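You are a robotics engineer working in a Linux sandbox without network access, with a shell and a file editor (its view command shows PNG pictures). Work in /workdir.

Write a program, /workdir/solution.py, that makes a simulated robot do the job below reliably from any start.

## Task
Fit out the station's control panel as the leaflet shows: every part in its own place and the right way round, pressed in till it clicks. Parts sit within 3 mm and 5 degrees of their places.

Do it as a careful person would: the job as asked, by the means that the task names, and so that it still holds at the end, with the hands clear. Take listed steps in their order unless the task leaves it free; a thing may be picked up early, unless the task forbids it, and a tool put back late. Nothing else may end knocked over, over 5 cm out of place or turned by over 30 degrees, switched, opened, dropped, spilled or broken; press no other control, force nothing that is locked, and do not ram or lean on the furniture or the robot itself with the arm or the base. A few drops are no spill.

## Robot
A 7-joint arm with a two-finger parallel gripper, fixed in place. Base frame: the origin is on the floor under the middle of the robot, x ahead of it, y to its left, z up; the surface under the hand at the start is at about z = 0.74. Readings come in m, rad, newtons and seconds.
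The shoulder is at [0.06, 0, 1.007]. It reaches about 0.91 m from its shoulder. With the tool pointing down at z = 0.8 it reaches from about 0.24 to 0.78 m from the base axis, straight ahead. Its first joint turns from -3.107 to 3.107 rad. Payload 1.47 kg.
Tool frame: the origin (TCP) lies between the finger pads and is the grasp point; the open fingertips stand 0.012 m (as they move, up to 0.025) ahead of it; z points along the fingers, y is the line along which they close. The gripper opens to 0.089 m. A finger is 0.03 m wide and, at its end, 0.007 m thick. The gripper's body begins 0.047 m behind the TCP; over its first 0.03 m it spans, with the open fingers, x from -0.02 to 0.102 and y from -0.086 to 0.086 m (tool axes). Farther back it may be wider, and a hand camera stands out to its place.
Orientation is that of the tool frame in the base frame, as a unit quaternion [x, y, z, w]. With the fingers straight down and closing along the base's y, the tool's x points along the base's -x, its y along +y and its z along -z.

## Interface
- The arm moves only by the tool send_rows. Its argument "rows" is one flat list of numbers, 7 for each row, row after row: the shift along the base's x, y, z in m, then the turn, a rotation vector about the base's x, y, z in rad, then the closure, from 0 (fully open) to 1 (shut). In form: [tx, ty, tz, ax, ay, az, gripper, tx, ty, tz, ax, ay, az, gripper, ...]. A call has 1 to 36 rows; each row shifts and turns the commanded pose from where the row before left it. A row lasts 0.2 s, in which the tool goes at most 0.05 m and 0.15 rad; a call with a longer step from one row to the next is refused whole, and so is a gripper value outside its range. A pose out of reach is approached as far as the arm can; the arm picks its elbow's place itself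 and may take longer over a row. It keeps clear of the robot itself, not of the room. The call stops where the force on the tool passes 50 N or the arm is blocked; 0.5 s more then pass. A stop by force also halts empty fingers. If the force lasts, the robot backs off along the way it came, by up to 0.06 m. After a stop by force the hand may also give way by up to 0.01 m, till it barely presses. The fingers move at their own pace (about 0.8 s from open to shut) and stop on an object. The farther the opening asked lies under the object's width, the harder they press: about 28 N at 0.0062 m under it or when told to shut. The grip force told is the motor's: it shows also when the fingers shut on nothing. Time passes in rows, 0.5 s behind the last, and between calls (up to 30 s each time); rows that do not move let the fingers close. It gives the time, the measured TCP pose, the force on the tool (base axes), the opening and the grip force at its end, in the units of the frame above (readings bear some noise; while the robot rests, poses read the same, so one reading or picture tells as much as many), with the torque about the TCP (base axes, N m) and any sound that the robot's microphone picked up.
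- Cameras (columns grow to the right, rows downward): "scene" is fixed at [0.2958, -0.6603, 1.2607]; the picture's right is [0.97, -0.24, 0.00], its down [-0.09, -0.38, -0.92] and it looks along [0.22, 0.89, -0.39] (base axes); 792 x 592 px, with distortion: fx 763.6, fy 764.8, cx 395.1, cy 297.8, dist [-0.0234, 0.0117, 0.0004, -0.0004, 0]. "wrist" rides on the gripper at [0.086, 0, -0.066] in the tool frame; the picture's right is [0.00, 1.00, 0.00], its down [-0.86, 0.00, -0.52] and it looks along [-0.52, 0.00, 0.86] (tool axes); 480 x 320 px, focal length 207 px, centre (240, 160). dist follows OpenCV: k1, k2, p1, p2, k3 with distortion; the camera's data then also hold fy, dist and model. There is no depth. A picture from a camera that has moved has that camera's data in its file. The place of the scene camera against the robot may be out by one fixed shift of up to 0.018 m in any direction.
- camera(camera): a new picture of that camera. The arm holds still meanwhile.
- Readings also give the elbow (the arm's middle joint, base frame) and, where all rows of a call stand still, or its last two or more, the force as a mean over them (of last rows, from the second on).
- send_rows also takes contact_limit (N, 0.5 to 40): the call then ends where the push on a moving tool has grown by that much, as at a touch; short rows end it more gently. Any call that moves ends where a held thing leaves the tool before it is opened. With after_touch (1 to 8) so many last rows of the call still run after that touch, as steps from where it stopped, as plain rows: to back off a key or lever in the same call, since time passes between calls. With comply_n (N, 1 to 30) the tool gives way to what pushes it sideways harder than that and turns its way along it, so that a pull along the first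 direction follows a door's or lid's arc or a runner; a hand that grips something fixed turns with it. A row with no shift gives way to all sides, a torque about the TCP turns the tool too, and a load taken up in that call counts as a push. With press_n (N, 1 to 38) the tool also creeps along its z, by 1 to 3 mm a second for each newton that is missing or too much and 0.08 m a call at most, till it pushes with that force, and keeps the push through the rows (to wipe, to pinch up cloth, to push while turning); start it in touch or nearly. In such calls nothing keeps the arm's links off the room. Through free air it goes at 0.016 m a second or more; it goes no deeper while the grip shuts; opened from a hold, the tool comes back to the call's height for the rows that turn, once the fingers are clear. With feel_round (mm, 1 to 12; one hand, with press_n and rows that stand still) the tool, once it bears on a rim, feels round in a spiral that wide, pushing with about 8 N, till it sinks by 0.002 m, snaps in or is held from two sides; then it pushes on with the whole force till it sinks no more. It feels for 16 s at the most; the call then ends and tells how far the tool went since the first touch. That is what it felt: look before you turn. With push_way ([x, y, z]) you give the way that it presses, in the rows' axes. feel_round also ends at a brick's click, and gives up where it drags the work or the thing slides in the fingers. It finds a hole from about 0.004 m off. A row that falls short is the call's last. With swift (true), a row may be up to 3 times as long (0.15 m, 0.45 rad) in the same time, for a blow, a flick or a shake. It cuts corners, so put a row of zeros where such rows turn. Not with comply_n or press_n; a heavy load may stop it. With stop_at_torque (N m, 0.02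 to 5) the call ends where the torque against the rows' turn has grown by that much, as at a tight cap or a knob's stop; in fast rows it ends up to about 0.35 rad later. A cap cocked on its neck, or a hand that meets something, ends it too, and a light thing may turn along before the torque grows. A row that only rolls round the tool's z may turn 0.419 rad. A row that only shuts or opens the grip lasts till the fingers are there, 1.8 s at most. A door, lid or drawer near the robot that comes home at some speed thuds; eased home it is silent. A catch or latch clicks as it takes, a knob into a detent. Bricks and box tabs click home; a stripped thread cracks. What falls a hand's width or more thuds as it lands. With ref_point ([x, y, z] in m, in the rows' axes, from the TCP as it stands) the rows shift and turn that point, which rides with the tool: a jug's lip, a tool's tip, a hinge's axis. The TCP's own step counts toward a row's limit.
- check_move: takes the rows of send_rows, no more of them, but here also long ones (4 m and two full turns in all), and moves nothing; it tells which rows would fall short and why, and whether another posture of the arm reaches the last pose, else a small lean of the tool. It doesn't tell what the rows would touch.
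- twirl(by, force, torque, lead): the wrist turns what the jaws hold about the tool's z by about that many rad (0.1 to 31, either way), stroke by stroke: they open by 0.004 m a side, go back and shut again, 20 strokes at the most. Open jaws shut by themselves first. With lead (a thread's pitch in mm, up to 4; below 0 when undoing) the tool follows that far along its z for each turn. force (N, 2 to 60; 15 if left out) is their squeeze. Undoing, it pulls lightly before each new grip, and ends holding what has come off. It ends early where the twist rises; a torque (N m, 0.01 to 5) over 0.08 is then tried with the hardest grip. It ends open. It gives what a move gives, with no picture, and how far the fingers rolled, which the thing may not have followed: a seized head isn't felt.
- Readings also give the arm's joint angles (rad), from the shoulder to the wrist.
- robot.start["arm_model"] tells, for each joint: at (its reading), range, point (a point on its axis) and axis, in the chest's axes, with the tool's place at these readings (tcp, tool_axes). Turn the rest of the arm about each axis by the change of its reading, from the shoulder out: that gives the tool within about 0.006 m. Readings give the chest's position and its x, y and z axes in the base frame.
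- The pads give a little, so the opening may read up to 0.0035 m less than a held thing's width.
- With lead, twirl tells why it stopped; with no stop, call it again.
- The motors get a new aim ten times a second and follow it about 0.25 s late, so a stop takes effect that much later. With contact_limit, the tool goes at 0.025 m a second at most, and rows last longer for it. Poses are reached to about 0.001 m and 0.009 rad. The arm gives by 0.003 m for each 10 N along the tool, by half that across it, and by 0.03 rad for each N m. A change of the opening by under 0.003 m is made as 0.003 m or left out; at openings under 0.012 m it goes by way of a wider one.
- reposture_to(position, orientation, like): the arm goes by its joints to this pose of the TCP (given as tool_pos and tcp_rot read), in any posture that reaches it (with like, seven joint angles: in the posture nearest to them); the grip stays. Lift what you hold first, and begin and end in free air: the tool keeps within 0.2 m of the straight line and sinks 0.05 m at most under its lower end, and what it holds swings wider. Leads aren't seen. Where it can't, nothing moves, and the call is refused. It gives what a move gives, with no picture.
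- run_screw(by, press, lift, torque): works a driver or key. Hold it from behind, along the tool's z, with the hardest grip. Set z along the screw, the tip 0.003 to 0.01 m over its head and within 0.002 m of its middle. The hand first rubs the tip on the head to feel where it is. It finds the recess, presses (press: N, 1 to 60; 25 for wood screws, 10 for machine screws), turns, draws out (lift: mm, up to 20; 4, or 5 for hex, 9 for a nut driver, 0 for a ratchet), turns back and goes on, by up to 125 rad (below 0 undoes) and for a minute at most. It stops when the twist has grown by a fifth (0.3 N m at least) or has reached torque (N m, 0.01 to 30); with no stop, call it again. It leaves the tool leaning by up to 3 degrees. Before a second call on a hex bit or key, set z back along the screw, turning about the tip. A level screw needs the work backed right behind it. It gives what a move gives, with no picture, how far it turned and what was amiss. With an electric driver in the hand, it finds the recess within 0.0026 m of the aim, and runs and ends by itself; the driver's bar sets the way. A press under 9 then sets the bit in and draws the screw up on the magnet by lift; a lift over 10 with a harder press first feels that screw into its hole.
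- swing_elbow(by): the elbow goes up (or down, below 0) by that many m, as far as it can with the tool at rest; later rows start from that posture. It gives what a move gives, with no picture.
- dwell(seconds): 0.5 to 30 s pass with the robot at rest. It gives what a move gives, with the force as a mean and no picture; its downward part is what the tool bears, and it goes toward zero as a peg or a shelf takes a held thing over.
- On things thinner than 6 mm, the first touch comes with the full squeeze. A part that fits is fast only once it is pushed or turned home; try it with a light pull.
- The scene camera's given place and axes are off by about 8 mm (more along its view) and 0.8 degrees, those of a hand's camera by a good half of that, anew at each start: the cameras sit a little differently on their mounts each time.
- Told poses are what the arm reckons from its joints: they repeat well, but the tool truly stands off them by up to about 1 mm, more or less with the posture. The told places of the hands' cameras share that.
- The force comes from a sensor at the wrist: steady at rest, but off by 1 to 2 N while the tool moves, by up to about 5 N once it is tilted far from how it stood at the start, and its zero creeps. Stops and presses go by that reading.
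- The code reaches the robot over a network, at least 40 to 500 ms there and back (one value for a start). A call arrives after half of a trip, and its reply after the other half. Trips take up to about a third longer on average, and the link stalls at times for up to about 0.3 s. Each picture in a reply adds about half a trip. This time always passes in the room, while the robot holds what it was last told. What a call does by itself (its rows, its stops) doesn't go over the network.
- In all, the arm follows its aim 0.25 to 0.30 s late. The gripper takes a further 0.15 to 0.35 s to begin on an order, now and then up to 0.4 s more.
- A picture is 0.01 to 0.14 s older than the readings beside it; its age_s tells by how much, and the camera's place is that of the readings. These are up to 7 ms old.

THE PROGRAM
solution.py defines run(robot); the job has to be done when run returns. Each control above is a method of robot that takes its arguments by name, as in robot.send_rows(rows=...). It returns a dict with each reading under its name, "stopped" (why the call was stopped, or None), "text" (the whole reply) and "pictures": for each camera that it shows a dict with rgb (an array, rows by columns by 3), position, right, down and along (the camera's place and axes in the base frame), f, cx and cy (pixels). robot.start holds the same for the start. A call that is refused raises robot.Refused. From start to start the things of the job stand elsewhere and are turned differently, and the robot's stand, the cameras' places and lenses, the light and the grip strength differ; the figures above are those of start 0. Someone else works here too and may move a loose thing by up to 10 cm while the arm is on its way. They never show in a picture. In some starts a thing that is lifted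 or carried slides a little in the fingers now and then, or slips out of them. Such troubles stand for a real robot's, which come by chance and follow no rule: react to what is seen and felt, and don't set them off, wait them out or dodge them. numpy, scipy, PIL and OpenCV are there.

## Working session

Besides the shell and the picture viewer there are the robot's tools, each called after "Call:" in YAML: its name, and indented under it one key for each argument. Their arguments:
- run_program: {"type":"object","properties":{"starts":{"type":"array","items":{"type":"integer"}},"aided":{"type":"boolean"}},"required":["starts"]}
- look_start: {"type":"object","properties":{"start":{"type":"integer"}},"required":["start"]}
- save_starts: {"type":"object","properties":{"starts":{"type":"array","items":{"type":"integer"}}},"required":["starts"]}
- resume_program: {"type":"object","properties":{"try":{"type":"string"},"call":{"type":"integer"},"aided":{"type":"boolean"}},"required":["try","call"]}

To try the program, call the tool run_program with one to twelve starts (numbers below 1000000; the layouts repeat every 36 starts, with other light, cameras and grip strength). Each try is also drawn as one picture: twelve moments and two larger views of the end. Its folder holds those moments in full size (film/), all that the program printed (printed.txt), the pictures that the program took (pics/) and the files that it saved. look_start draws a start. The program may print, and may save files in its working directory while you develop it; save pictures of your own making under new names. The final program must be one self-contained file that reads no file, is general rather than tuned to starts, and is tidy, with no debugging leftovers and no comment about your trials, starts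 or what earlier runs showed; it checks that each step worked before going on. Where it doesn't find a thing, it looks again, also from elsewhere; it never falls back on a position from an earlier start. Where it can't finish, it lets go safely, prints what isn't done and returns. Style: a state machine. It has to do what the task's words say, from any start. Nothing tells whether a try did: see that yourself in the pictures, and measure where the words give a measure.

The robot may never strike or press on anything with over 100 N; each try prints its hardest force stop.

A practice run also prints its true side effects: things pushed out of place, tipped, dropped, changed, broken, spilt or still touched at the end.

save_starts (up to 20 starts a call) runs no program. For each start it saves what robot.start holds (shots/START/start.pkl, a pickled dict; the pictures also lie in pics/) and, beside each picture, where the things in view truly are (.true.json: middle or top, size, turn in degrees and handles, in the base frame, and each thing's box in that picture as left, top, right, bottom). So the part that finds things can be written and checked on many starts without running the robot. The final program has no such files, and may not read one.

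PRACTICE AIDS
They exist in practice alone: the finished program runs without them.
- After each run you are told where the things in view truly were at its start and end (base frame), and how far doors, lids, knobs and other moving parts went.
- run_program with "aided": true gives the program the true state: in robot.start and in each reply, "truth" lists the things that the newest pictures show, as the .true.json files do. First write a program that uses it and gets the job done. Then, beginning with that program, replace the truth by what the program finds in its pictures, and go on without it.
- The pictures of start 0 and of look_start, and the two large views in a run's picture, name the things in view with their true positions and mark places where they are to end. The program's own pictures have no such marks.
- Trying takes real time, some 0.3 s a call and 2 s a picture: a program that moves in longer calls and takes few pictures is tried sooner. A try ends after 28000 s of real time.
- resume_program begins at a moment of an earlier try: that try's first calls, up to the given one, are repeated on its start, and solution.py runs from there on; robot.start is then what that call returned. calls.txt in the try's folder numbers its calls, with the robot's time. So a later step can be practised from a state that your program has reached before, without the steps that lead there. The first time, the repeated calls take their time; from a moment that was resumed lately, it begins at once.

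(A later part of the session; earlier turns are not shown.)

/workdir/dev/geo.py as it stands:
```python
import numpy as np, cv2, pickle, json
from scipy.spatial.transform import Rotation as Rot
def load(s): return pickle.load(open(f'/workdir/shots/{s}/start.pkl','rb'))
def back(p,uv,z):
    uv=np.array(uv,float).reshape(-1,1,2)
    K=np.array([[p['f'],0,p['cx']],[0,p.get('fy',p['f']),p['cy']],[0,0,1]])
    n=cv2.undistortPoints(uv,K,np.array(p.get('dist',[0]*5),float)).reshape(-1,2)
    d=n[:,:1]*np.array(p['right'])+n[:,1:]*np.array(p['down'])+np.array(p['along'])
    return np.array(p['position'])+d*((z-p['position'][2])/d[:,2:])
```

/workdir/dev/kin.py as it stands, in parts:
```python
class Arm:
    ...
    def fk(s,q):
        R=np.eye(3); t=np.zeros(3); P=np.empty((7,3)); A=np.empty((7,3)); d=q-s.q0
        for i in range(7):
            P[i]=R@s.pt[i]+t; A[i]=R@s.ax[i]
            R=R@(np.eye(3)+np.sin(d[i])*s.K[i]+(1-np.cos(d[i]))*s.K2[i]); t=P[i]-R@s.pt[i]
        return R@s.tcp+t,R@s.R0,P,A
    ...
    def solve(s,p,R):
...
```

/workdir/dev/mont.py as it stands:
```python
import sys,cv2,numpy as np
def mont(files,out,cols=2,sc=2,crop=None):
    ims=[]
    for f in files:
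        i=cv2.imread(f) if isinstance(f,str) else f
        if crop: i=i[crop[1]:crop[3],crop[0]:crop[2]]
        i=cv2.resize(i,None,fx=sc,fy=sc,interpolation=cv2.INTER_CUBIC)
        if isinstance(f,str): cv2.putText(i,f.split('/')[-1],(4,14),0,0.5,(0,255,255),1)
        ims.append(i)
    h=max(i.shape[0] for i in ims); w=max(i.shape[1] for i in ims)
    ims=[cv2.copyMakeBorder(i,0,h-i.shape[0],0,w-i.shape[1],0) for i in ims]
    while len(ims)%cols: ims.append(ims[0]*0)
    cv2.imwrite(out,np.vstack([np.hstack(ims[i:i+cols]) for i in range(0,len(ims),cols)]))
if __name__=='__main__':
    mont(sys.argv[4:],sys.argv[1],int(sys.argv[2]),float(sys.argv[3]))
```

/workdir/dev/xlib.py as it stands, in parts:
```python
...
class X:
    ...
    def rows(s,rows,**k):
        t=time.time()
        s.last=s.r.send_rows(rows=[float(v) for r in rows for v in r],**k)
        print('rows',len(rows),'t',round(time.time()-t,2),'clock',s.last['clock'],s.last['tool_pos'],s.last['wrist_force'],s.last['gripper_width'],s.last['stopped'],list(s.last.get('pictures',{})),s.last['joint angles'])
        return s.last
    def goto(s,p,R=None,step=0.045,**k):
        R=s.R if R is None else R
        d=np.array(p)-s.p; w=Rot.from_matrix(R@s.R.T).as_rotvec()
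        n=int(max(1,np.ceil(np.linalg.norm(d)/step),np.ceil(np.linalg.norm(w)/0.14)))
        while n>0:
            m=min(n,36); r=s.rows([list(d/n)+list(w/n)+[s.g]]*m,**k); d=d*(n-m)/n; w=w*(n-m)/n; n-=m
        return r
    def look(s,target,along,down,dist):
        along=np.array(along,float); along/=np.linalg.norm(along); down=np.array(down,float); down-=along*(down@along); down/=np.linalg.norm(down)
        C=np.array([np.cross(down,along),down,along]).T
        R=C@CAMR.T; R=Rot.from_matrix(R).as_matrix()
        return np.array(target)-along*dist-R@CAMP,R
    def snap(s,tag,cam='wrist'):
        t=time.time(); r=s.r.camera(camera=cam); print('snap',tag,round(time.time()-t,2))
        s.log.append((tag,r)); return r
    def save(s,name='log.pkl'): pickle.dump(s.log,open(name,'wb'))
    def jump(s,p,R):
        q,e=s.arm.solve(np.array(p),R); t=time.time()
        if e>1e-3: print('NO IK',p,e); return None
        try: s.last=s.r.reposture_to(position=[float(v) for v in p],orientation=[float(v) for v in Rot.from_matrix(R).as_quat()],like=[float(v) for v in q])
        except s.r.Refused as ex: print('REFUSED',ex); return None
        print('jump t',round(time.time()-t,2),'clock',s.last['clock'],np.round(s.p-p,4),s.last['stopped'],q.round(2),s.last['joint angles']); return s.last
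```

```bash
cd /workdir; cat > dev/e2.py <<'E'
def run(robot):
    x=X(robot); x.arm=Arm(robot.start)
    n=np.array([0.8,0.605,0]); n/=np.linalg.norm(n); ex=np.array([n[1],-n[0],0]); up=np.array([0,0,1.])
    bc=np.array([0.604,0.508,0.745]); a=np.radians(32); sl=n*np.sin(a)+up*np.cos(a); al=n*np.cos(a)-up*np.sin(a)
    pc=np.array([0.463,0.339,0.76])
    r=x.jump(*x.look(pc,-up,-n,0.32)); print(r['text']); x.snap('panel')
    x.goto(*x.look(pc,-up,-n,0.24)); x.snap('panel')
    for v in (-0.05,0.04):
      for u in ((-0.09,0,0.09) if v<0 else (0.09,0,-0.09)):
            x.goto(*x.look(pc+n*v+ex*u,-up,-n,0.18)); x.snap('panel')
    x.goto(x.p+[-0.08,-0.06,0.15])
    dn=sl+ex*0.9
    for u,h in ((-0.1,0.06),(0.09,0.06),(0.05,0.15),(-0.05,0.15),(-0.14,0.15),(-0.05,0.22),(0.05,0.22)):
        x.jump(*x.look(bc+sl*h+ex*u,al,dn,0.2))
        x.goto(*x.look(bc+sl*h+ex*u,al,dn,0.16))
        x.goto(*x.look(bc+sl*h+ex*u,al,dn,0.13),contact_limit=2); x.snap('leaf')
        x.goto(*x.look(bc+sl*h+ex*u,al,dn,0.2))
    x.snap('scene','scene')
    x.save()
E
cat dev/xlib.py dev/kin.py dev/e2.py > solution.py
python3 - <<'E'
import sys; sys.path.insert(0,'/workdir/dev')
from geo import *
exec(open('/workdir/dev/xlib.py').read()); exec(open('/workdir/dev/kin.py').read())
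arm=Arm(load(0))
x=X.__new__(X)
n=np.array([0.8,0.605,0]); n/=np.linalg.norm(n); ex=np.array([n[1],-n[0],0]); up=np.array([0,0,1.])
bc=np.array([0.604,0.508,0.745]); a=np.radians(32); sl=n*np.sin(a)+up*np.cos(a); al=n*np.cos(a)-up*np.sin(a)
dn=sl+ex*0.9
for u,h in ((-0.1,0.06),(0.09,0.06),(0.05,0.15),(-0.05,0.15),(-0.14,0.15),(-0.05,0.22),(0.05,0.22)):
    tgt=x.look(bc+sl*h+ex*u,al,dn,0.13)
    t=time.time(); q,e=arm.solve(*tgt); print(tgt[0].round(3),tgt[1][:,2].round(2),q.round(2),e,time.time()-t, arm.fk(q)[2][[3,4]].round(2).tolist())
    p,R=tgt; tips=[p+R@[sx,sy,0.012] for sx in (-.015,.015) for sy in (-.05,.05)]; print(np.round([(bc-t)@al for t in tips],3),np.round([t[2] for t in tips],3))
E
```

```text
[0.578 0.58  0.836] [ 0.21  0.59 -0.78] [ 0.73  0.9   0.13  1.34  0.56  0.34 -2.93] 0.0012487130274725143 0.14149236679077148 [[0.25, 0.18, 1.15], [0.46, 0.42, 1.0]]
[0.011 0.011 0.027 0.027] [0.802 0.859 0.794 0.851]
[0.692 0.429 0.836] [ 0.21  0.59 -0.78] [ 0.53  0.89 -0.01  1.29  0.85  0.58  2.93] 0.0004318583572878832 0.13851118087768555 [[0.29, 0.13, 1.15], [0.57, 0.29, 1.02]]
[0.011 0.011 0.027 0.027] [0.802 0.859 0.794 0.851]
[0.706 0.49  0.912] [ 0.21  0.59 -0.78] [ 0.49  0.99  0.15  0.94  0.44  0.72 -2.93] 0.007315528705943775 0.1397707462310791 [[0.3, 0.14, 1.12], [0.59, 0.33, 1.08]]
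[0.011 0.011 0.027 0.027] [0.879 0.935 0.871 0.927]
[0.646 0.569 0.912] [ 0.21  0.59 -0.78] [ 0.71  0.98  0.    0.97  0.53  0.66 -2.86] 5.1936098427474044e-08 0.11377215385437012 [[0.27, 0.18, 1.13], [0.53, 0.41, 1.07]]
[0.011 0.011 0.027 0.027] [0.879 0.935 0.871 0.927]
[0.592 0.641 0.912] [ 0.21  0.59 -0.78] [ 0.84  1.04  0.    0.87  0.42  0.64 -2.67] 5.1011966091574766e-08 0.11439704895019531 [[0.25, 0.21, 1.11], [0.48, 0.47, 1.07]]
[0.011 0.011 0.027 0.027] [0.879 0.935 0.871 0.927]
[0.675 0.592 0.972] [ 0.21  0.59 -0.78] [ 0.63  1.18  0.25  0.48  0.13  0.91 -2.63] 0.019623807792771363 0.13747620582580566 [[0.29, 0.18, 1.07], [0.55, 0.41, 1.12]]
[0.011 0.011 0.027 0.027] [0.938 0.995 0.93  0.987]
[0.736 0.512 0.972] [ 0.21  0.59 -0.78] [ 0.53  1.29  0.23  0.26  0.21  1.07 -2.76] 0.025938433455819542 0.13688993453979492 [[0.31, 0.16, 1.04], [0.6, 0.33, 1.12]]
[0.011 0.011 0.027 0.027] [0.938 0.995 0.93  0.987]
```

```bash
cd /workdir; sed -i 's/dn=sl+ex\*0.9/dn=sl*0.3+ex/; s/,(-0.05,0.22),(0.05,0.22))/)/' dev/e2.py; cat dev/xlib.py dev/kin.py dev/e2.py > solution.py
```

```text
(no output)
```

Call:
run_program:
  starts: [0]

```text
start 0: the program ran to its end; ended at 45 s after 41 calls; force stops 0; side effects: none; picture: runs/005_start0/film.png
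truly, at the start (base frame, m): power module middle [0.377, 0.52, 0.761], turned 92.0 degrees; processor module middle [0.146, 0.579, 0.761], turned 25.0 degrees; input module middle [0.307, 0.68, 0.754], turned 144.0 degrees; output module middle [0.195, 0.381, 0.754], turned -105.0 degrees; analogue module middle [0.297, 0.26, 0.754], turned -47.0 degrees; end module middle [0.259, 0.487, 0.752], turned 105.0 degrees; orange terminal block middle [0.507, 0.122, 0.748], turned -124.0 degrees; green terminal block middle [0.711, -0.037, 0.748], turned 98.0 degrees; red terminal block middle [0.673, 0.151, 0.748], turned -92.0 degrees; blue terminal block middle [0.468, 0.084, 0.748], turned 8.0 degrees; memory card middle [0.421, 0.138, 0.76], turned -45.0 degrees; plug-in relay middle [0.374, 0.199, 0.751], turned 166.0 degrees; plug-in relay middle [0.488, -0.004, 0.751], turned -73.0 degrees; plug-in relay middle [0.648, 0.004, 0.751], turned -76.0 degrees; plug-in relay middle [0.443, 0.17, 0.751], turned 128.0 degrees; purple fuse carrier middle [0.563, 0.166, 0.747], turned -177.0 degrees
truly, at the end (base frame, m): power module middle [0.377, 0.52, 0.761], turned 92.0 degrees; processor module middle [0.146, 0.579, 0.761], turned 25.0 degrees; input module middle [0.307, 0.68, 0.754], turned 144.0 degrees; output module middle [0.195, 0.381, 0.754], turned -105.0 degrees; analogue module middle [0.297, 0.26, 0.754], turned -47.0 degrees; end module middle [0.259, 0.487, 0.752], turned 105.0 degrees; orange terminal block middle [0.507, 0.122, 0.748], turned -124.0 degrees; green terminal block middle [0.711, -0.037, 0.748], turned 98.0 degrees; red terminal block middle [0.673, 0.151, 0.748], turned -92.0 degrees; blue terminal block middle [0.468, 0.084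, 0.748], turned 8.0 degrees; memory card middle [0.421, 0.138, 0.76], turned -45.0 degrees; plug-in relay middle [0.374, 0.199, 0.751], turned 166.0 degrees; plug-in relay middle [0.488, -0.004, 0.751], turned -73.0 degrees; plug-in relay middle [0.648, 0.004, 0.751], turned -76.0 degrees; plug-in relay middle [0.443, 0.17, 0.751], turned 128.0 degrees; purple fuse carrier middle [0.563, 0.166, 0.747], turned -177.0 degrees
ck 22.5 [0.557, 0.5497, 0.8379] [0.0, -0.1, 0.2] 0.0888 None [] [0.611, 1.077, -0.08, 1.108, -1.726, -0.632, -0.141]
rows 1 t 1.71 clock 25.2 [0.5769, 0.5649, 0.8208] [0.1, -0.3, 0.0] 0.0888 None [] [0.66, 1.407, -0.325, 0.48, -1.824, -0.778, 0.3]
snap leaf 0.41
rows 2 t 0.67 clock 26.8 [0.5302, 0.5302, 0.858] [0.0, -0.1, -0.1] 0.0888 None [] [0.583, 0.885, -0.03, 1.44, -1.576, -0.59, -0.38]
jump t 0.74 clock 28.3 [ 0.0008 -0.0006  0.    ] None [ 0.25  1.1  -0.    1.   -1.97 -0.87 -0.13] [0.267, 1.103, -0.026, 0.988, -1.951, -0.885, -0.122]
rows 1 t 1.03 clock 29.5 [0.6628, 0.3929, 0.843] [-0.3, -0.3, -0.1] 0.0888 None [] [0.316, 1.381, -0.152, 0.476, -1.977, -0.991, 0.138]
rows 1 t 0.54 clock 30.6 [0.6633, 0.3925, 0.8428] [0.1, 0.1, 0.4] 0.0888 None [] [0.33, 1.381, -0.22, 0.489, -1.902, -1.005, 0.122]
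snap leaf 0.35
rows 1 t 0.32 clock 32.0 [0.6437, 0.3788, 0.8582] [-0.2, -0.3, 0.0] 0.0888 None [] [0.274, 1.096, -0.042, 1.012, -1.916, -0.887, -0.157]
NO IK [0.65814782 0.43892151 0.93428333] 0.026487858369156868
rows 3 t 0.45 clock 33.5 [0.6577, 0.4049, 0.8764] [0.1, -0.1, 0.1] 0.0888 None [] [0.356, 1.325, -0.22, 0.48, -1.946, -1.018, 0.201]
rows 2 t 0.68 clock 34.5 [0.6574, 0.4063, 0.8768] [0.0, -0.2, 0.2] 0.0888 None [] [0.374, 1.319, -0.29, 0.497, -1.873, -1.03, 0.185]
snap leaf 0.31
rows 2 t 0.33 clock 35.6 [0.656, 0.4083, 0.881] [0.2, -0.5, -0.2] 0.0888 None [] [0.405, 1.312, -0.4, 0.515, -1.766, -1.056, 0.176]
NO IK [0.59782925 0.51868159 0.93428333] 0.00160643594247101
rows 4 t 0.39 clock 36.7 [0.6515, 0.4198, 0.8833] [-0.1, -0.5, 0.2] 0.0888 None [] [0.407, 1.367, -0.428, 0.389, -1.775, -1.063, 0.265]
rows 4 t 0.36 clock 37.8 [0.6505, 0.4238, 0.8831] [0.0, -0.4, 0.0] 0.0888 None [] [0.419, 1.354, -0.428, 0.415, -1.77, -1.052, 0.255]
snap leaf 0.36
rows 3 t 0.89 clock 39.4 [0.5971, 0.5186, 0.9348] [0.0, 0.0, 0.4] 0.0888 None [] [0.632, 1.229, -0.504, 0.496, -1.782, -0.977, 0.419]
jump t 1.14 clock 41.1 [0.0008 0.0003 0.    ] None [ 0.7   1.21 -0.07  0.44 -2.33 -0.8   0.68] [0.766, 1.229, -0.459, 0.456, -1.916, -0.871, 0.593]
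rows 1 t 0.71 clock 42.8 [0.5437, 0.5908, 0.9344] [-0.1, -0.5, 0.1] 0.0888 None [] [0.766, 1.23, -0.457, 0.449, -1.922, -0.873, 0.6]
rows 2 t 0.27 clock 43.7 [0.5438, 0.5911, 0.9339] [0.1, -0.4, 0.2] 0.0888 None [] [0.77, 1.216, -0.443, 0.482, -1.922, -0.862, 0.578]
snap leaf 0.33
rows 1 t 0.29 clock 44.7 [0.5451, 0.59, 0.9346] [-0.1, -0.6, 0.2] 0.0888 None [] [0.775, 1.173, -0.412, 0.569, -1.92, -0.836, 0.52]
snap scene 1.14
```

```bash
cd /workdir; head -c 4500 runs/005_start0/printed.txt; ls runs/005_start0/pics/*png | tr '\n' ' '; p=runs/005_start0/pics; python3 dev/mont.py v/a.png 2 2 $p/004_wrist.png $p/006_wrist.png $p/010_wrist.png $p/014_wrist.png
```

```text
jump t 2.17 clock 3.9 [-0.0005 -0.     -0.0004] None [ 0.71 -0.25  0.    2.49 -0.09  0.36  0.13] [0.665, -0.25, 0.044, 2.494, -0.059, 0.354, 0.112]
clock: 3.9
tool_pos: [0.4311, 0.3152, 0.9786]
tcp_rot: [0.913, 0.307, 0.254, -0.086]
wrist_force: [-0.2, -0.1, 0.0]
wrist_torque: [0.02, -0.03, 0.01]
gripper_width: 0.0888
grasp_force: 0.1
joint angles: [0.665, -0.25, 0.044, 2.494, -0.059, 0.354, 0.112]
elbow: [0.0421, -0.012, 1.3041]
chest position: [-0.0002, 0.0002, 1.007]
chest axes: [[1.0, 0.0, 0.0], [0.0, 1.0, 0.0], [0.0, 0.0, 1.0]]
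snap panel 0.46
rows 2 t 0.39 clock 5.2 [0.4312, 0.3164, 0.8999] [-0.1, -0.1, -0.1] 0.0888 None [] [0.602, -0.073, 0.087, 2.583, -0.168, 0.089, 0.204]
snap panel 0.56
rows 3 t 0.88 clock 6.7 [0.3391, 0.3561, 0.8394] [-0.3, 0.1, -0.3] 0.0888 None [] [0.403, 0.033, 0.377, 2.555, -1.415, 0.08, 1.522]
snap panel 0.36
rows 2 t 0.78 clock 7.9 [0.3906, 0.2846, 0.8385] [0.1, -0.4, -0.1] 0.0888 None [] [0.258, 0.026, 0.232, 2.578, -1.564, -0.075, 1.429]
snap panel 0.38
rows 3 t 1.25 clock 9.9 [0.4457, 0.2133, 0.8383] [-0.2, 0.0, -0.1] 0.0888 None [] [-0.855, 0.138, 1.087, 2.604, -1.349, -0.103, 0.927]
snap panel 0.4
rows 3 t 0.92 clock 11.4 [0.518, 0.2681, 0.8385] [-0.2, -0.2, 0.1] 0.0888 None [] [-0.536, 0.435, 0.925, 2.311, -1.283, 0.148, 0.848]
snap panel 0.58
rows 2 t 0.76 clock 12.7 [0.4642, 0.3378, 0.8406] [0.1, 0.2, -0.4] 0.0888 None [] [-0.298, 0.37, 0.89, 2.313, -1.407, 0.204, 1.173]
snap panel 0.35
rows 3 t 0.89 clock 14.1 [0.4091, 0.4122, 0.8386] [-0.2, -0.1, -0.2] 0.0888 None [] [-0.105, 0.424, 0.941, 2.257, -1.452, 0.365, 1.379]
snap panel 0.39
rows 5 t 1.13 clock 17.1 [0.3284, 0.3527, 0.9881] [0.1, -0.3, -0.1] 0.0888 None [] [-1.222, 0.641, 2.279, 2.512, -1.033, 0.792, 1.052]
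jump t 2.33 clock 20.8 [ 0.0002  0.0003 -0.0005] None [ 0.56  0.88 -0.    1.44 -1.59 -0.58 -0.39] [0.559, 0.887, 0.003, 1.445, -1.581, -0.581, -0.398]
rows 1 t 0.83 clock 22.5 [0.557, 0.5497, 0.8379] [0.0, -0.1, 0.2] 0.0888 None [] [0.611, 1.077, -0.08, 1.108, -1.726, -0.632, -0.141]
rows 1 t 1.71 clock 25.2 [0.5769, 0.5649, 0.8208] [0.1, -0.3, 0.0] 0.0888 None [] [0.66, 1.407, -0.325, 0.48, -1.824, -0.778, 0.3]
snap leaf 0.41
rows 2 t 0.67 clock 26.8 [0.5302, 0.5302, 0.858] [0.0, -0.1, -0.1] 0.0888 None [] [0.583, 0.885, -0.03, 1.44, -1.576, -0.59, -0.38]
jump t 0.74 clock 28.3 [ 0.0008 -0.0006  0.    ] None [ 0.25  1.1  -0.    1.   -1.97 -0.87 -0.13] [0.267, 1.103, -0.026, 0.988, -1.951, -0.885, -0.122]
rows 1 t 1.03 clock 29.5 [0.6628, 0.3929, 0.843] [-0.3, -0.3, -0.1] 0.0888 None [] [0.316, 1.381, -0.152, 0.476, -1.977, -0.991, 0.138]
rows 1 t 0.54 clock 30.6 [0.6633, 0.3925, 0.8428] [0.1, 0.1, 0.4] 0.0888 None [] [0.33, 1.381, -0.22, 0.489, -1.902, -1.005, 0.122]
snap leaf 0.35
rows 1 t 0.32 clock 32.0 [0.6437, 0.3788, 0.8582] [-0.2, -0.3, 0.0] 0.0888 None [] [0.274, 1.096, -0.042, 1.012, -1.916, -0.887, -0.157]
NO IK [0.65814782 0.43892151 0.93428333] 0.026487858369156868
rows 3 t 0.45 clock 33.5 [0.6577, 0.4049, 0.8764] [0.1, -0.1, 0.1] 0.0888 None [] [0.356, 1.325, -0.22, 0.48, -1.946, -1.018, 0.201]
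rows 2 t 0.68 clock 34.5 [0.6574, 0.4063, 0.8768] [0.0, -0.2, 0.2] 0.0888 None [] [0.374, 1.319, -0.29, 0.497, -1.873, -1.03, 0.185]
snap leaf 0.31
rows 2 t 0.33 clock 35.6 [0.656, 0.4083, 0.881] [0.2, -0.5, -0.2] 0.0888 None [] [0.405, 1.312, -0.4, 0.515, -1.766, -1.056, 0.176]
NO IK [0.59782925 0.51868159 0.93428333] 0.00160643594247101
rows 4 t 0.39 clock 36.7 [0.6515, 0.4198, 0.8833] [-0.1, -0.5, 0.2] 0.0888 None [] [0.407, 1.367, -0.428, 0.389, -1.775, -1.063, 0.265]
rows 4 t 0.36 clock 37.8 [0.6505, 0.4238, 0.8831] [0.0, -0.4, 0.0] 0.0888 None [] [0.419, 1.354, -0.428, 0.415, -1.77, -1.052, 0.255]
snap leaf 0.36
rows 3 t 0.89 clock 39.4 [0.5971, 0.5186, 0.9348] [0.0, 0.0, 0.4] 0.0888 None [] [0.632, 1.229, -0.504, 0.496, -1.782, -0.977, 0.419]
jump t 1.14 clock 41.1 [0.0008 0.0003 0.    ] None [ 0.7   1.21 -0.07  0.44 -2.33 -0.8   0.68] [0.766, 1.229, -0.459, 0.456, -1.916, -0.871, 0.593]
rows 1 t 0.71 clock 42.8 [0.5437, 0.5908, 0.9344] [-0.1, -0.5, 0.1] 0.0888 None [] [0.766, 1.23, -0.457, 0.449, -1.922, -0.873, 0.6]
rows 2 t 0.27 clock 43.7 [0.5438, 0.5911, 0.9339] [0.1, -0.4, 0.2] 0.0888 None [] [0.77, 1.216, -0.443, 0.482, -1.922, -0.862, 0.578]
snap leaf 0.33
rows 1 t 0.29 clock 44.7 [0.5451, 0.59, 0.9346] [-0.1, -0.6, 0.2] 0.0888 None [] [0.775, 1.173, -0.412, 0.569, -1.92, -0.836, 0.52]
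snap scene 1.14
runs/005_start0/pics/000_scene.png runs/005_start0/pics/000_wrist.png runs/005_start0/pics/002_wrist.png runs/005_start0/pics/005_wrist.png runs/005_start0/pics/007_wrist.png runs/005_start0/pics/009_wrist.png runs/005_start0/pics/011_wrist.png runs/005_start0/pics/014_wrist.png runs/005_start0/pics/016_wrist.png runs/005_start0/pics/018_wrist.png runs/005_start0/pics/025_wrist.png runs/005_start0/pics/031_wrist.png runs/005_start0/pics/036_wrist.png runs/005_start0/pics/040_wrist.png runs/005_start0/pics/046_wrist.png runs/005_start0/pics/049_scene.png [ WARN:0@0.012] global loadsave.cpp:275 findDecoder imread_('runs/005_start0/pics/004_wrist.png'): can't open/read file: check file path/integrity
Traceback (most recent call last):
  File "/workdir/dev/mont.py", line 15, in <module>
    mont(sys.argv[4:],sys.argv[1],int(sys.argv[2]),float(sys.argv[3]))
    ~~~~^^^^^^^^^^^^^^^^^^^^^^^^^^^^^^^^^^^^^^^^^^^^^^^^^^^^^^^^^^^^^^
  File "/workdir/dev/mont.py", line 7, in mont
    i=cv2.resize(i,None,fx=sc,fy=sc,interpolation=cv2.INTER_CUBIC)
cv2.error: OpenCV(4.12.0) /io/opencv/modules/imgproc/src/resize.cpp:4208: error: (-215:Assertion failed) !ssize.empty() in function 'resize'
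```

View /workdir/v/a.png

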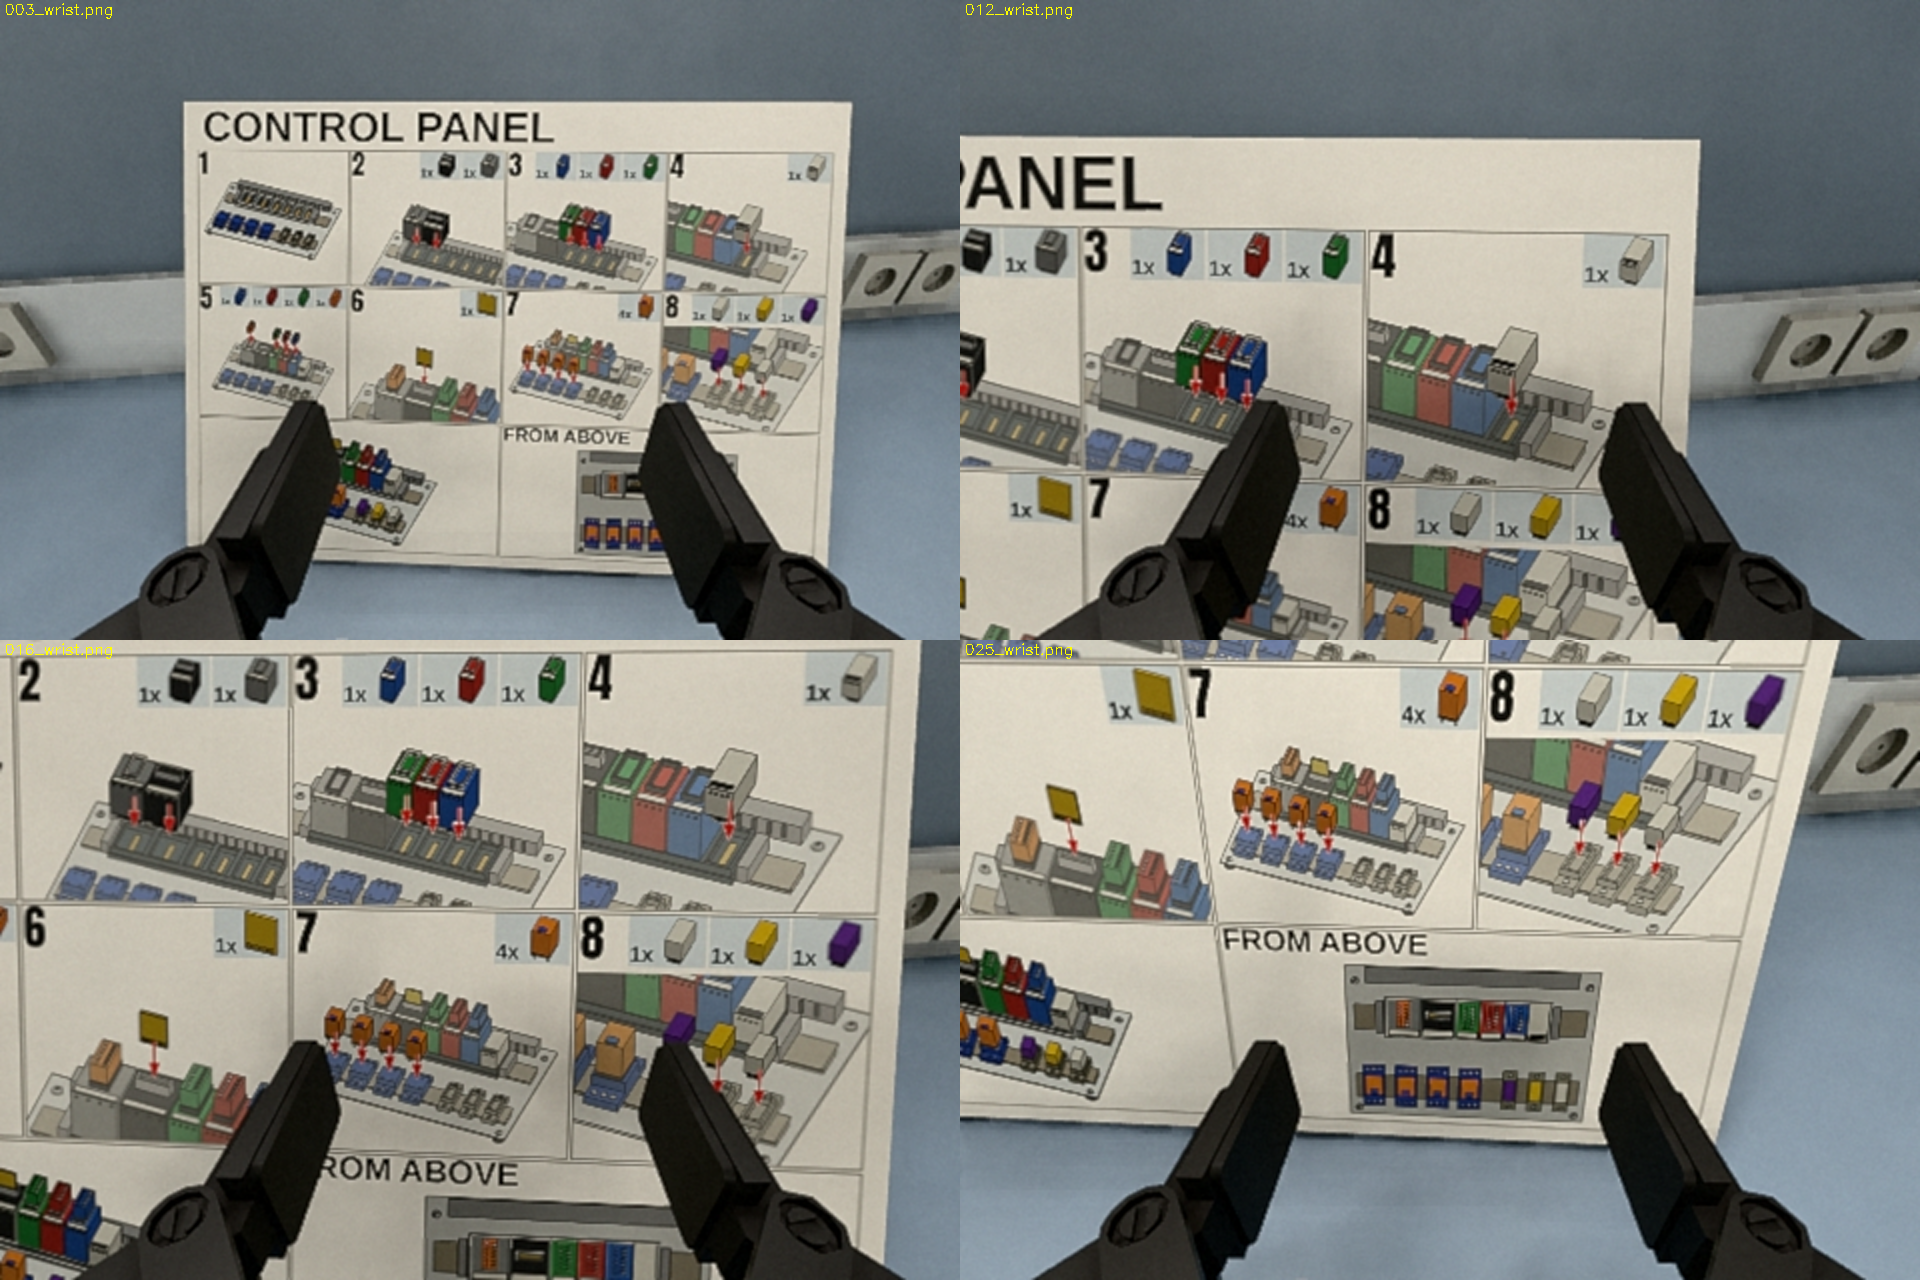

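```bash
cd /workdir; p=runs/005_start0/pics; python3 dev/mont.py v/a.png 2 2 $p/005_wrist.png $p/007_wrist.png $p/011_wrist.png $p/016_wrist.png; python3 - <<'E'
import cv2,numpy as np
a=cv2.imread('/workdir/runs/005_start0/pics/025_wrist.png'); b=cv2.imread('/workdir/runs/004_start0/pics/025_wrist.png')
a=cv2.resize(cv2.rotate(a[60:260,140:340],cv2.ROTATE_90_COUNTERCLOCKWISE),None,fx=4,fy=4,interpolation=cv2.INTER_CUBIC)
b=cv2.resize(b[140:260,180:330],None,fx=6.667,fy=6.667,interpolation=cv2.INTER_CUBIC)
cv2.imwrite('/workdir/v/b.png',np.hstack([a,b[:800]]))
E
```

```text
(no output)
```

View /workdir/v/a.png

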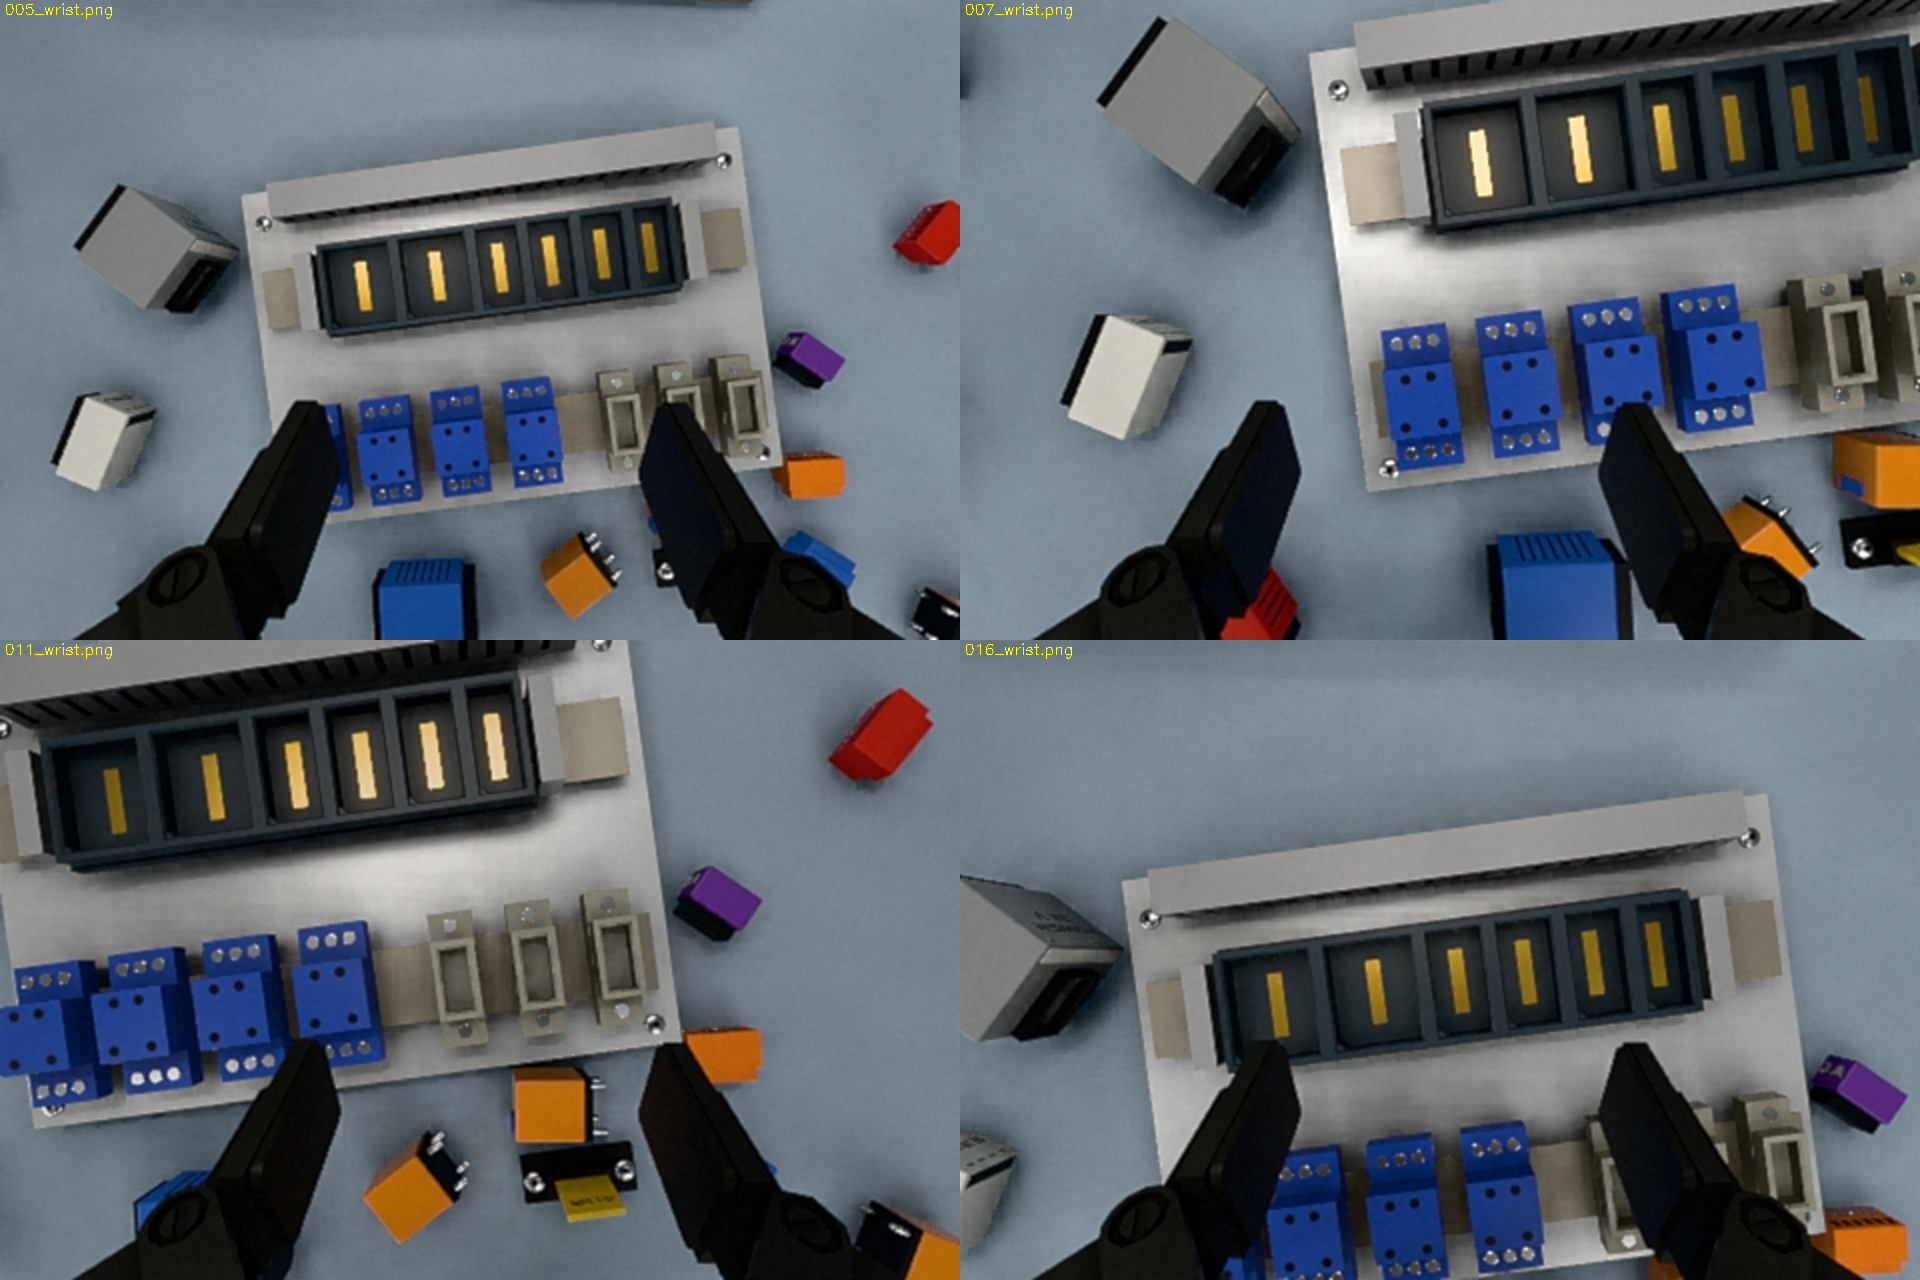

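View /workdir/v/b.png

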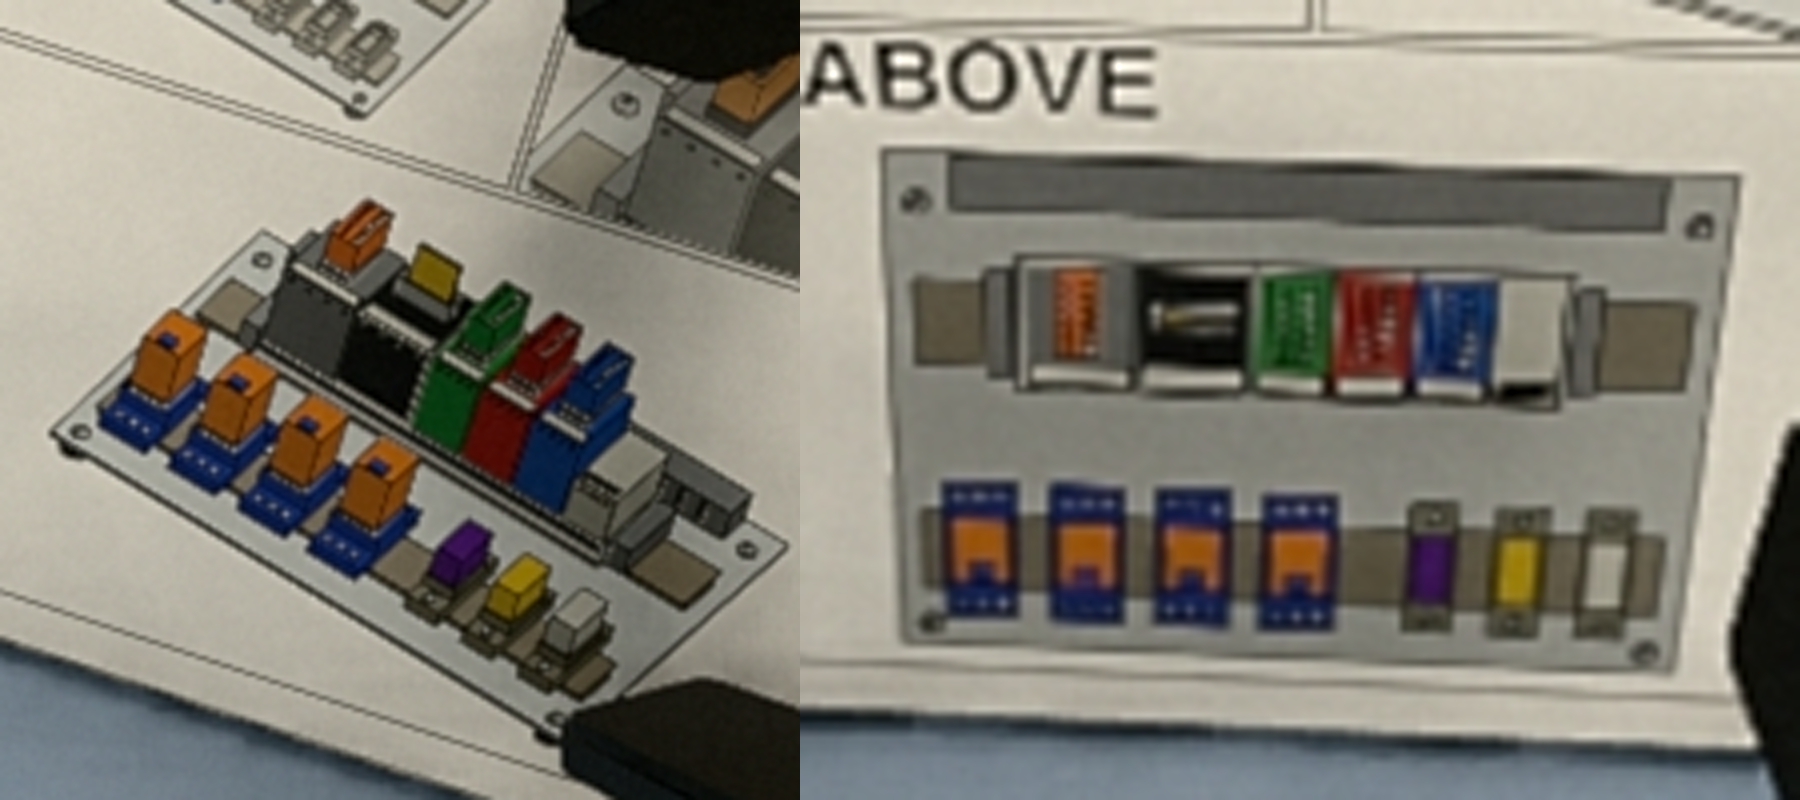

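```bash
cd /workdir; python3 - <<'E'
import json,numpy as np,cv2
def poly(x):
    a=np.radians(x['yaw']); z=np.array([np.cos(a),np.sin(a)]); y=np.array([-z[1],z[0]]); c=np.array(x['centre'][:2]); s=x['size']
    if x['tilt']==0: return np.array([c+i*z*0.025+j*y*0.01 for i,j in((1,1),(1,-1),(-1,-1),(-1,1))])
    return np.array([c+i*z*s[2]/2+j*y*s[1]/2 for i,j in((1,1),(1,-1),(-1,-1),(-1,1))])
def dist(a,b):
    f=lambda a,b:min(-cv2.pointPolygonTest((b*1000).astype(np.float32),tuple(map(float,p*1000)),True) for p in a)
    return min(f(a,b),f(b,a))
far=[];gaps=[]
for s in range(36):
    t=json.load(open(f'shots/{s}/pics/000_scene.true.json'))['things']
    P=[poly(x) for x in t]
    g=sorted((round(dist(P[i],P[j])),t[i]['name'][:5],t[j]['name'][:5]) for i in range(16) for j in range(i))
    r=sorted((round(float(np.hypot(x['centre'][0]-0.06,x['centre'][1])),3),x['name'][:5]) for x in t)
    print(s,g[:3],r[-3:],r[0],[(x['centre'][:2],x['yaw']) for x in t if x['tilt']==0])
E
cat > dev/e3.py <<'E'
def tip(w): return 0.012+np.sqrt(0.055**2-(0.035465-(0.0888-w)/2)**2)-0.042039
def down(a): return Rot.from_euler('z',a).as_matrix()@np.diag([1.,-1,-1])
def run(robot):
    x=X(robot); x.arm=Arm(robot.start); T=robot.start['truth']; sc=robot.start['pictures']['scene']
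    print(T if not isinstance(T,list) else T[0])
    al,rt,dn=[np.array(sc[k]) for k in ('along','right','down')]
    P=np.array(sc['position'])+al*0.33+dn*0.09
    for nm,Rr in (('gx',np.array([al,-rt,dn]).T),('gy',np.array([rt,al,dn]).T)):
        Rr[:,1]=np.cross(Rr[:,2],Rr[:,0]); Rr=Rot.from_matrix(Rr).as_matrix()
        x.jump(P,Rr)
        for g in (0,0.25,0.5,0.75,1):
            x.g=g; x.rows([[0]*6+[g]]); x.snap((nm,g),'scene'); x.snap((nm,g))
        x.g=0; x.rows([[0]*6+[0]])
    x.save()
E
cat dev/xlib.py dev/kin.py dev/e3.py > solution.py
```

```text
0 [(12, 'plug-', 'memor'), (21, 'blue ', 'orang'), (25, 'plug-', 'memor')] [(0.631, 'red t'), (0.652, 'green'), (0.723, 'input')] (0.352, 'analo') [([0.421, 0.138], -45.0)]
1 [(18, 'plug-', 'plug-'), (20, 'plug-', 'blue '), (22, 'input', 'proce')] [(0.793, 'green'), (0.808, 'outpu'), (0.811, 'purpl')] (0.373, 'orang') [([0.385, 0.244], -45.0)]
2 [(34, 'blue ', 'red t'), (39, 'outpu', 'input'), (41, 'plug-', 'orang')] [(0.731, 'green'), (0.793, 'power'), (0.828, 'purpl')] (0.392, 'end m') [([0.385, 0.244], -45.0)]
3 [(7, 'plug-', 'memor'), (30, 'memor', 'outpu'), (35, 'plug-', 'blue ')] [(0.647, 'blue '), (0.658, 'plug-'), (0.733, 'plug-')] (0.283, 'outpu') [([0.345, -0.2], -90.0)]
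4 [(16, 'plug-', 'green'), (18, 'purpl', 'analo'), (24, 'plug-', 'red t')] [(0.714, 'input'), (0.728, 'plug-'), (0.753, 'green')] (0.371, 'analo') [([0.385, 0.244], -45.0)]
5 [(26, 'analo', 'input'), (32, 'outpu', 'power'), (32, 'outpu', 'proce')] [(0.743, 'input'), (0.751, 'plug-'), (0.785, 'purpl')] (0.402, 'memor') [([0.35, 0.279], -45.0)]
6 [(8, 'plug-', 'memor'), (21, 'orang', 'end m'), (23, 'outpu', 'proce')] [(0.677, 'outpu'), (0.679, 'blue '), (0.841, 'purpl')] (0.33, 'orang') [([0.421, 0.209], -45.0)]
7 [(18, 'end m', 'outpu'), (29, 'analo', 'proce'), (30, 'memor', 'orang')] [(0.692, 'power'), (0.724, 'plug-'), (0.761, 'input')] (0.35, 'plug-') [([0.421, 0.209], -45.0)]
8 [(10, 'memor', 'outpu'), (26, 'end m', 'analo'), (31, 'analo', 'power')] [(0.695, 'plug-'), (0.794, 'green'), (0.804, 'proce')] (0.44, 'outpu') [([0.421, 0.279], -45.0)]
9 [(18, 'memor', 'orang'), (20, 'plug-', 'green'), (29, 'plug-', 'plug-')] [(0.708, 'plug-'), (0.716, 'power'), (0.765, 'end m')] (0.377, 'orang') [([0.385, 0.244], -45.0)]
10 [(25, 'purpl', 'memor'), (26, 'plug-', 'memor'), (26, 'purpl', 'plug-')] [(0.629, 'input'), (0.671, 'plug-'), (0.722, 'red t')] (0.294, 'end m') [([0.345, -0.25], -90.0)]
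11 [(20, 'analo', 'outpu'), (20, 'plug-', 'orang'), (21, 'plug-', 'plug-')] [(0.674, 'green'), (0.793, 'blue '), (0.794, 'purpl')] (0.35, 'outpu') [([0.456, 0.102], -45.0)]
12 [(28, 'plug-', 'red t'), (34, 'proce', 'power'), (42, 'plug-', 'orang')] [(0.722, 'input'), (0.805, 'green'), (0.809, 'proce')] (0.406, 'memor') [([0.385, 0.244], -45.0)]
13 [(25, 'purpl', 'red t'), (27, 'plug-', 'green'), (29, 'plug-', 'plug-')] [(0.658, 'orang'), (0.668, 'power'), (0.689, 'plug-')] (0.351, 'proce') [([0.421, 0.138], -45.0)]
14 [(12, 'plug-', 'memor'), (45, 'end m', 'proce'), (47, 'red t', 'green')] [(0.726, 'blue '), (0.737, 'orang'), (0.75, 'plug-')] (0.377, 'analo') [([0.456, 0.173], -45.0)]
15 [(10, 'plug-', 'memor'), (32, 'plug-', 'analo'), (40, 'memor', 'green')] [(0.705, 'proce'), (0.709, 'plug-'), (0.758, 'orang')] (0.337, 'analo') [([0.385, 0.173], -45.0)]
16 [(23, 'plug-', 'memor'), (27, 'end m', 'input'), (30, 'end m', 'outpu')] [(0.637, 'plug-'), (0.637, 'purpl'), (0.672, 'power')] (0.285, 'plug-') [([0.345, -0.15], -90.0)]
17 [(2, 'plug-', 'memor'), (21, 'red t', 'orang'), (39, 'plug-', 'plug-')] [(0.604, 'outpu'), (0.648, 'plug-'), (0.689, 'power')] (0.255, 'memor') [([0.295, -0.1], -90.0)]
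18 [(22, 'purpl', 'plug-'), (26, 'proce', 'power'), (33, 'outpu', 'power')] [(0.66, 'analo'), (0.669, 'plug-'), (0.705, 'purpl')] (0.289, 'memor') [([0.345, -0.05], -90.0)]
19 [(7, 'memor', 'power'), (24, 'outpu', 'proce'), (31, 'plug-', 'plug-')] [(0.663, 'orang'), (0.683, 'plug-'), (0.698, 'green')] (0.325, 'plug-') [([0.385, 0.173], -45.0)]
20 [(25, 'plug-', 'orang'), (27, 'end m', 'proce'), (27, 'plug-', 'plug-')] [(0.701, 'plug-'), (0.749, 'plug-'), (0.756, 'input')] (0.355, 'analo') [([0.421, 0.138], -45.0)]
21 [(-1, 'plug-', 'memor'), (19, 'end m', 'proce'), (32, 'plug-', 'end m')] [(0.6, 'outpu'), (0.664, 'analo'), (0.734, 'red t')] (0.323, 'plug-') [([0.35, 0.209], -45.0)]
22 [(16, 'outpu', 'input'), (22, 'orang', 'input'), (35, 'green', 'orang')] [(0.705, 'purpl'), (0.727, 'plug-'), (0.747, 'red t')] (0.291, 'outpu') [([0.395, -0.2], -90.0)]
23 [(17, 'input', 'power'), (32, 'plug-', 'memor'), (35, 'plug-', 'orang')] [(0.631, 'proce'), (0.65, 'green'), (0.676, 'red t')] (0.317, 'end m') [([0.345, -0.15], -90.0)]
24 [(1, 'analo', 'outpu'), (5, 'plug-', 'memor'), (5, 'plug-', 'memor')] [(0.643, 'purpl'), (0.667, 'proce'), (0.672, 'plug-')] (0.314, 'analo') [([0.421, 0.138], -45.0)]
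25 [(22, 'green', 'orang'), (26, 'plug-', 'memor'), (35, 'analo', 'power')] [(0.721, 'green'), (0.74, 'orang'), (0.744, 'input')] (0.339, 'plug-') [([0.421, 0.209], -45.0)]
26 [(17, 'plug-', 'plug-'), (30, 'end m', 'analo'), (35, 'end m', 'proce')] [(0.725, 'blue '), (0.811, 'plug-'), (0.848, 'orang')] (0.463, 'proce') [([0.456, 0.244], -45.0)]
27 [(23, 'plug-', 'red t'), (33, 'blue ', 'orang'), (49, 'purpl', 'blue ')] [(0.678, 'plug-'), (0.753, 'plug-'), (0.789, 'power')] (0.306, 'proce') [([0.421, 0.138], -45.0)]
28 [(21, 'plug-', 'plug-'), (33, 'purpl', 'green'), (45, 'analo', 'outpu')] [(0.713, 'plug-'), (0.767, 'blue '), (0.81, 'proce')] (0.406, 'memor') [([0.385, 0.244], -45.0)]
29 [(11, 'purpl', 'memor'), (24, 'plug-', 'orang'), (30, 'red t', 'power')] [(0.752, 'input'), (0.791, 'blue '), (0.796, 'outpu')] (0.438, 'power') [([0.456, 0.244], -45.0)]
30 [(-1, 'outpu', 'input'), (22, 'input', 'proce'), (29, 'plug-', 'red t')] [(0.726, 'purpl'), (0.776, 'green'), (0.787, 'plug-')] (0.357, 'orang') [([0.421, 0.209], -45.0)]
31 [(15, 'plug-', 'memor'), (30, 'plug-', 'orang'), (40, 'analo', 'outpu')] [(0.589, 'purpl'), (0.666, 'green'), (0.675, 'red t')] (0.292, 'analo') [([0.345, -0.1], -90.0)]
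32 [(25, 'blue ', 'proce'), (25, 'plug-', 'green'), (28, 'analo', 'power')] [(0.735, 'red t'), (0.763, 'end m'), (0.822, 'input')] (0.404, 'blue ') [([0.421, 0.279], -45.0)]
33 [(10, 'plug-', 'memor'), (18, 'plug-', 'plug-'), (30, 'end m', 'input')] [(0.623, 'power'), (0.629, 'outpu'), (0.668, 'plug-')] (0.289, 'memor') [([0.345, -0.05], -90.0)]
34 [(10, 'memor', 'red t'), (19, 'plug-', 'red t'), (24, 'plug-', 'memor')] [(0.716, 'purpl'), (0.728, 'input'), (0.743, 'outpu')] (0.397, 'plug-') [([0.421, 0.279], -45.0)]
35 [(-1, 'plug-', 'memor'), (23, 'plug-', 'orang'), (30, 'end m', 'outpu')] [(0.692, 'purpl'), (0.693, 'proce'), (0.721, 'plug-')] (0.33, 'power') [([0.421, 0.138], -45.0)]
```

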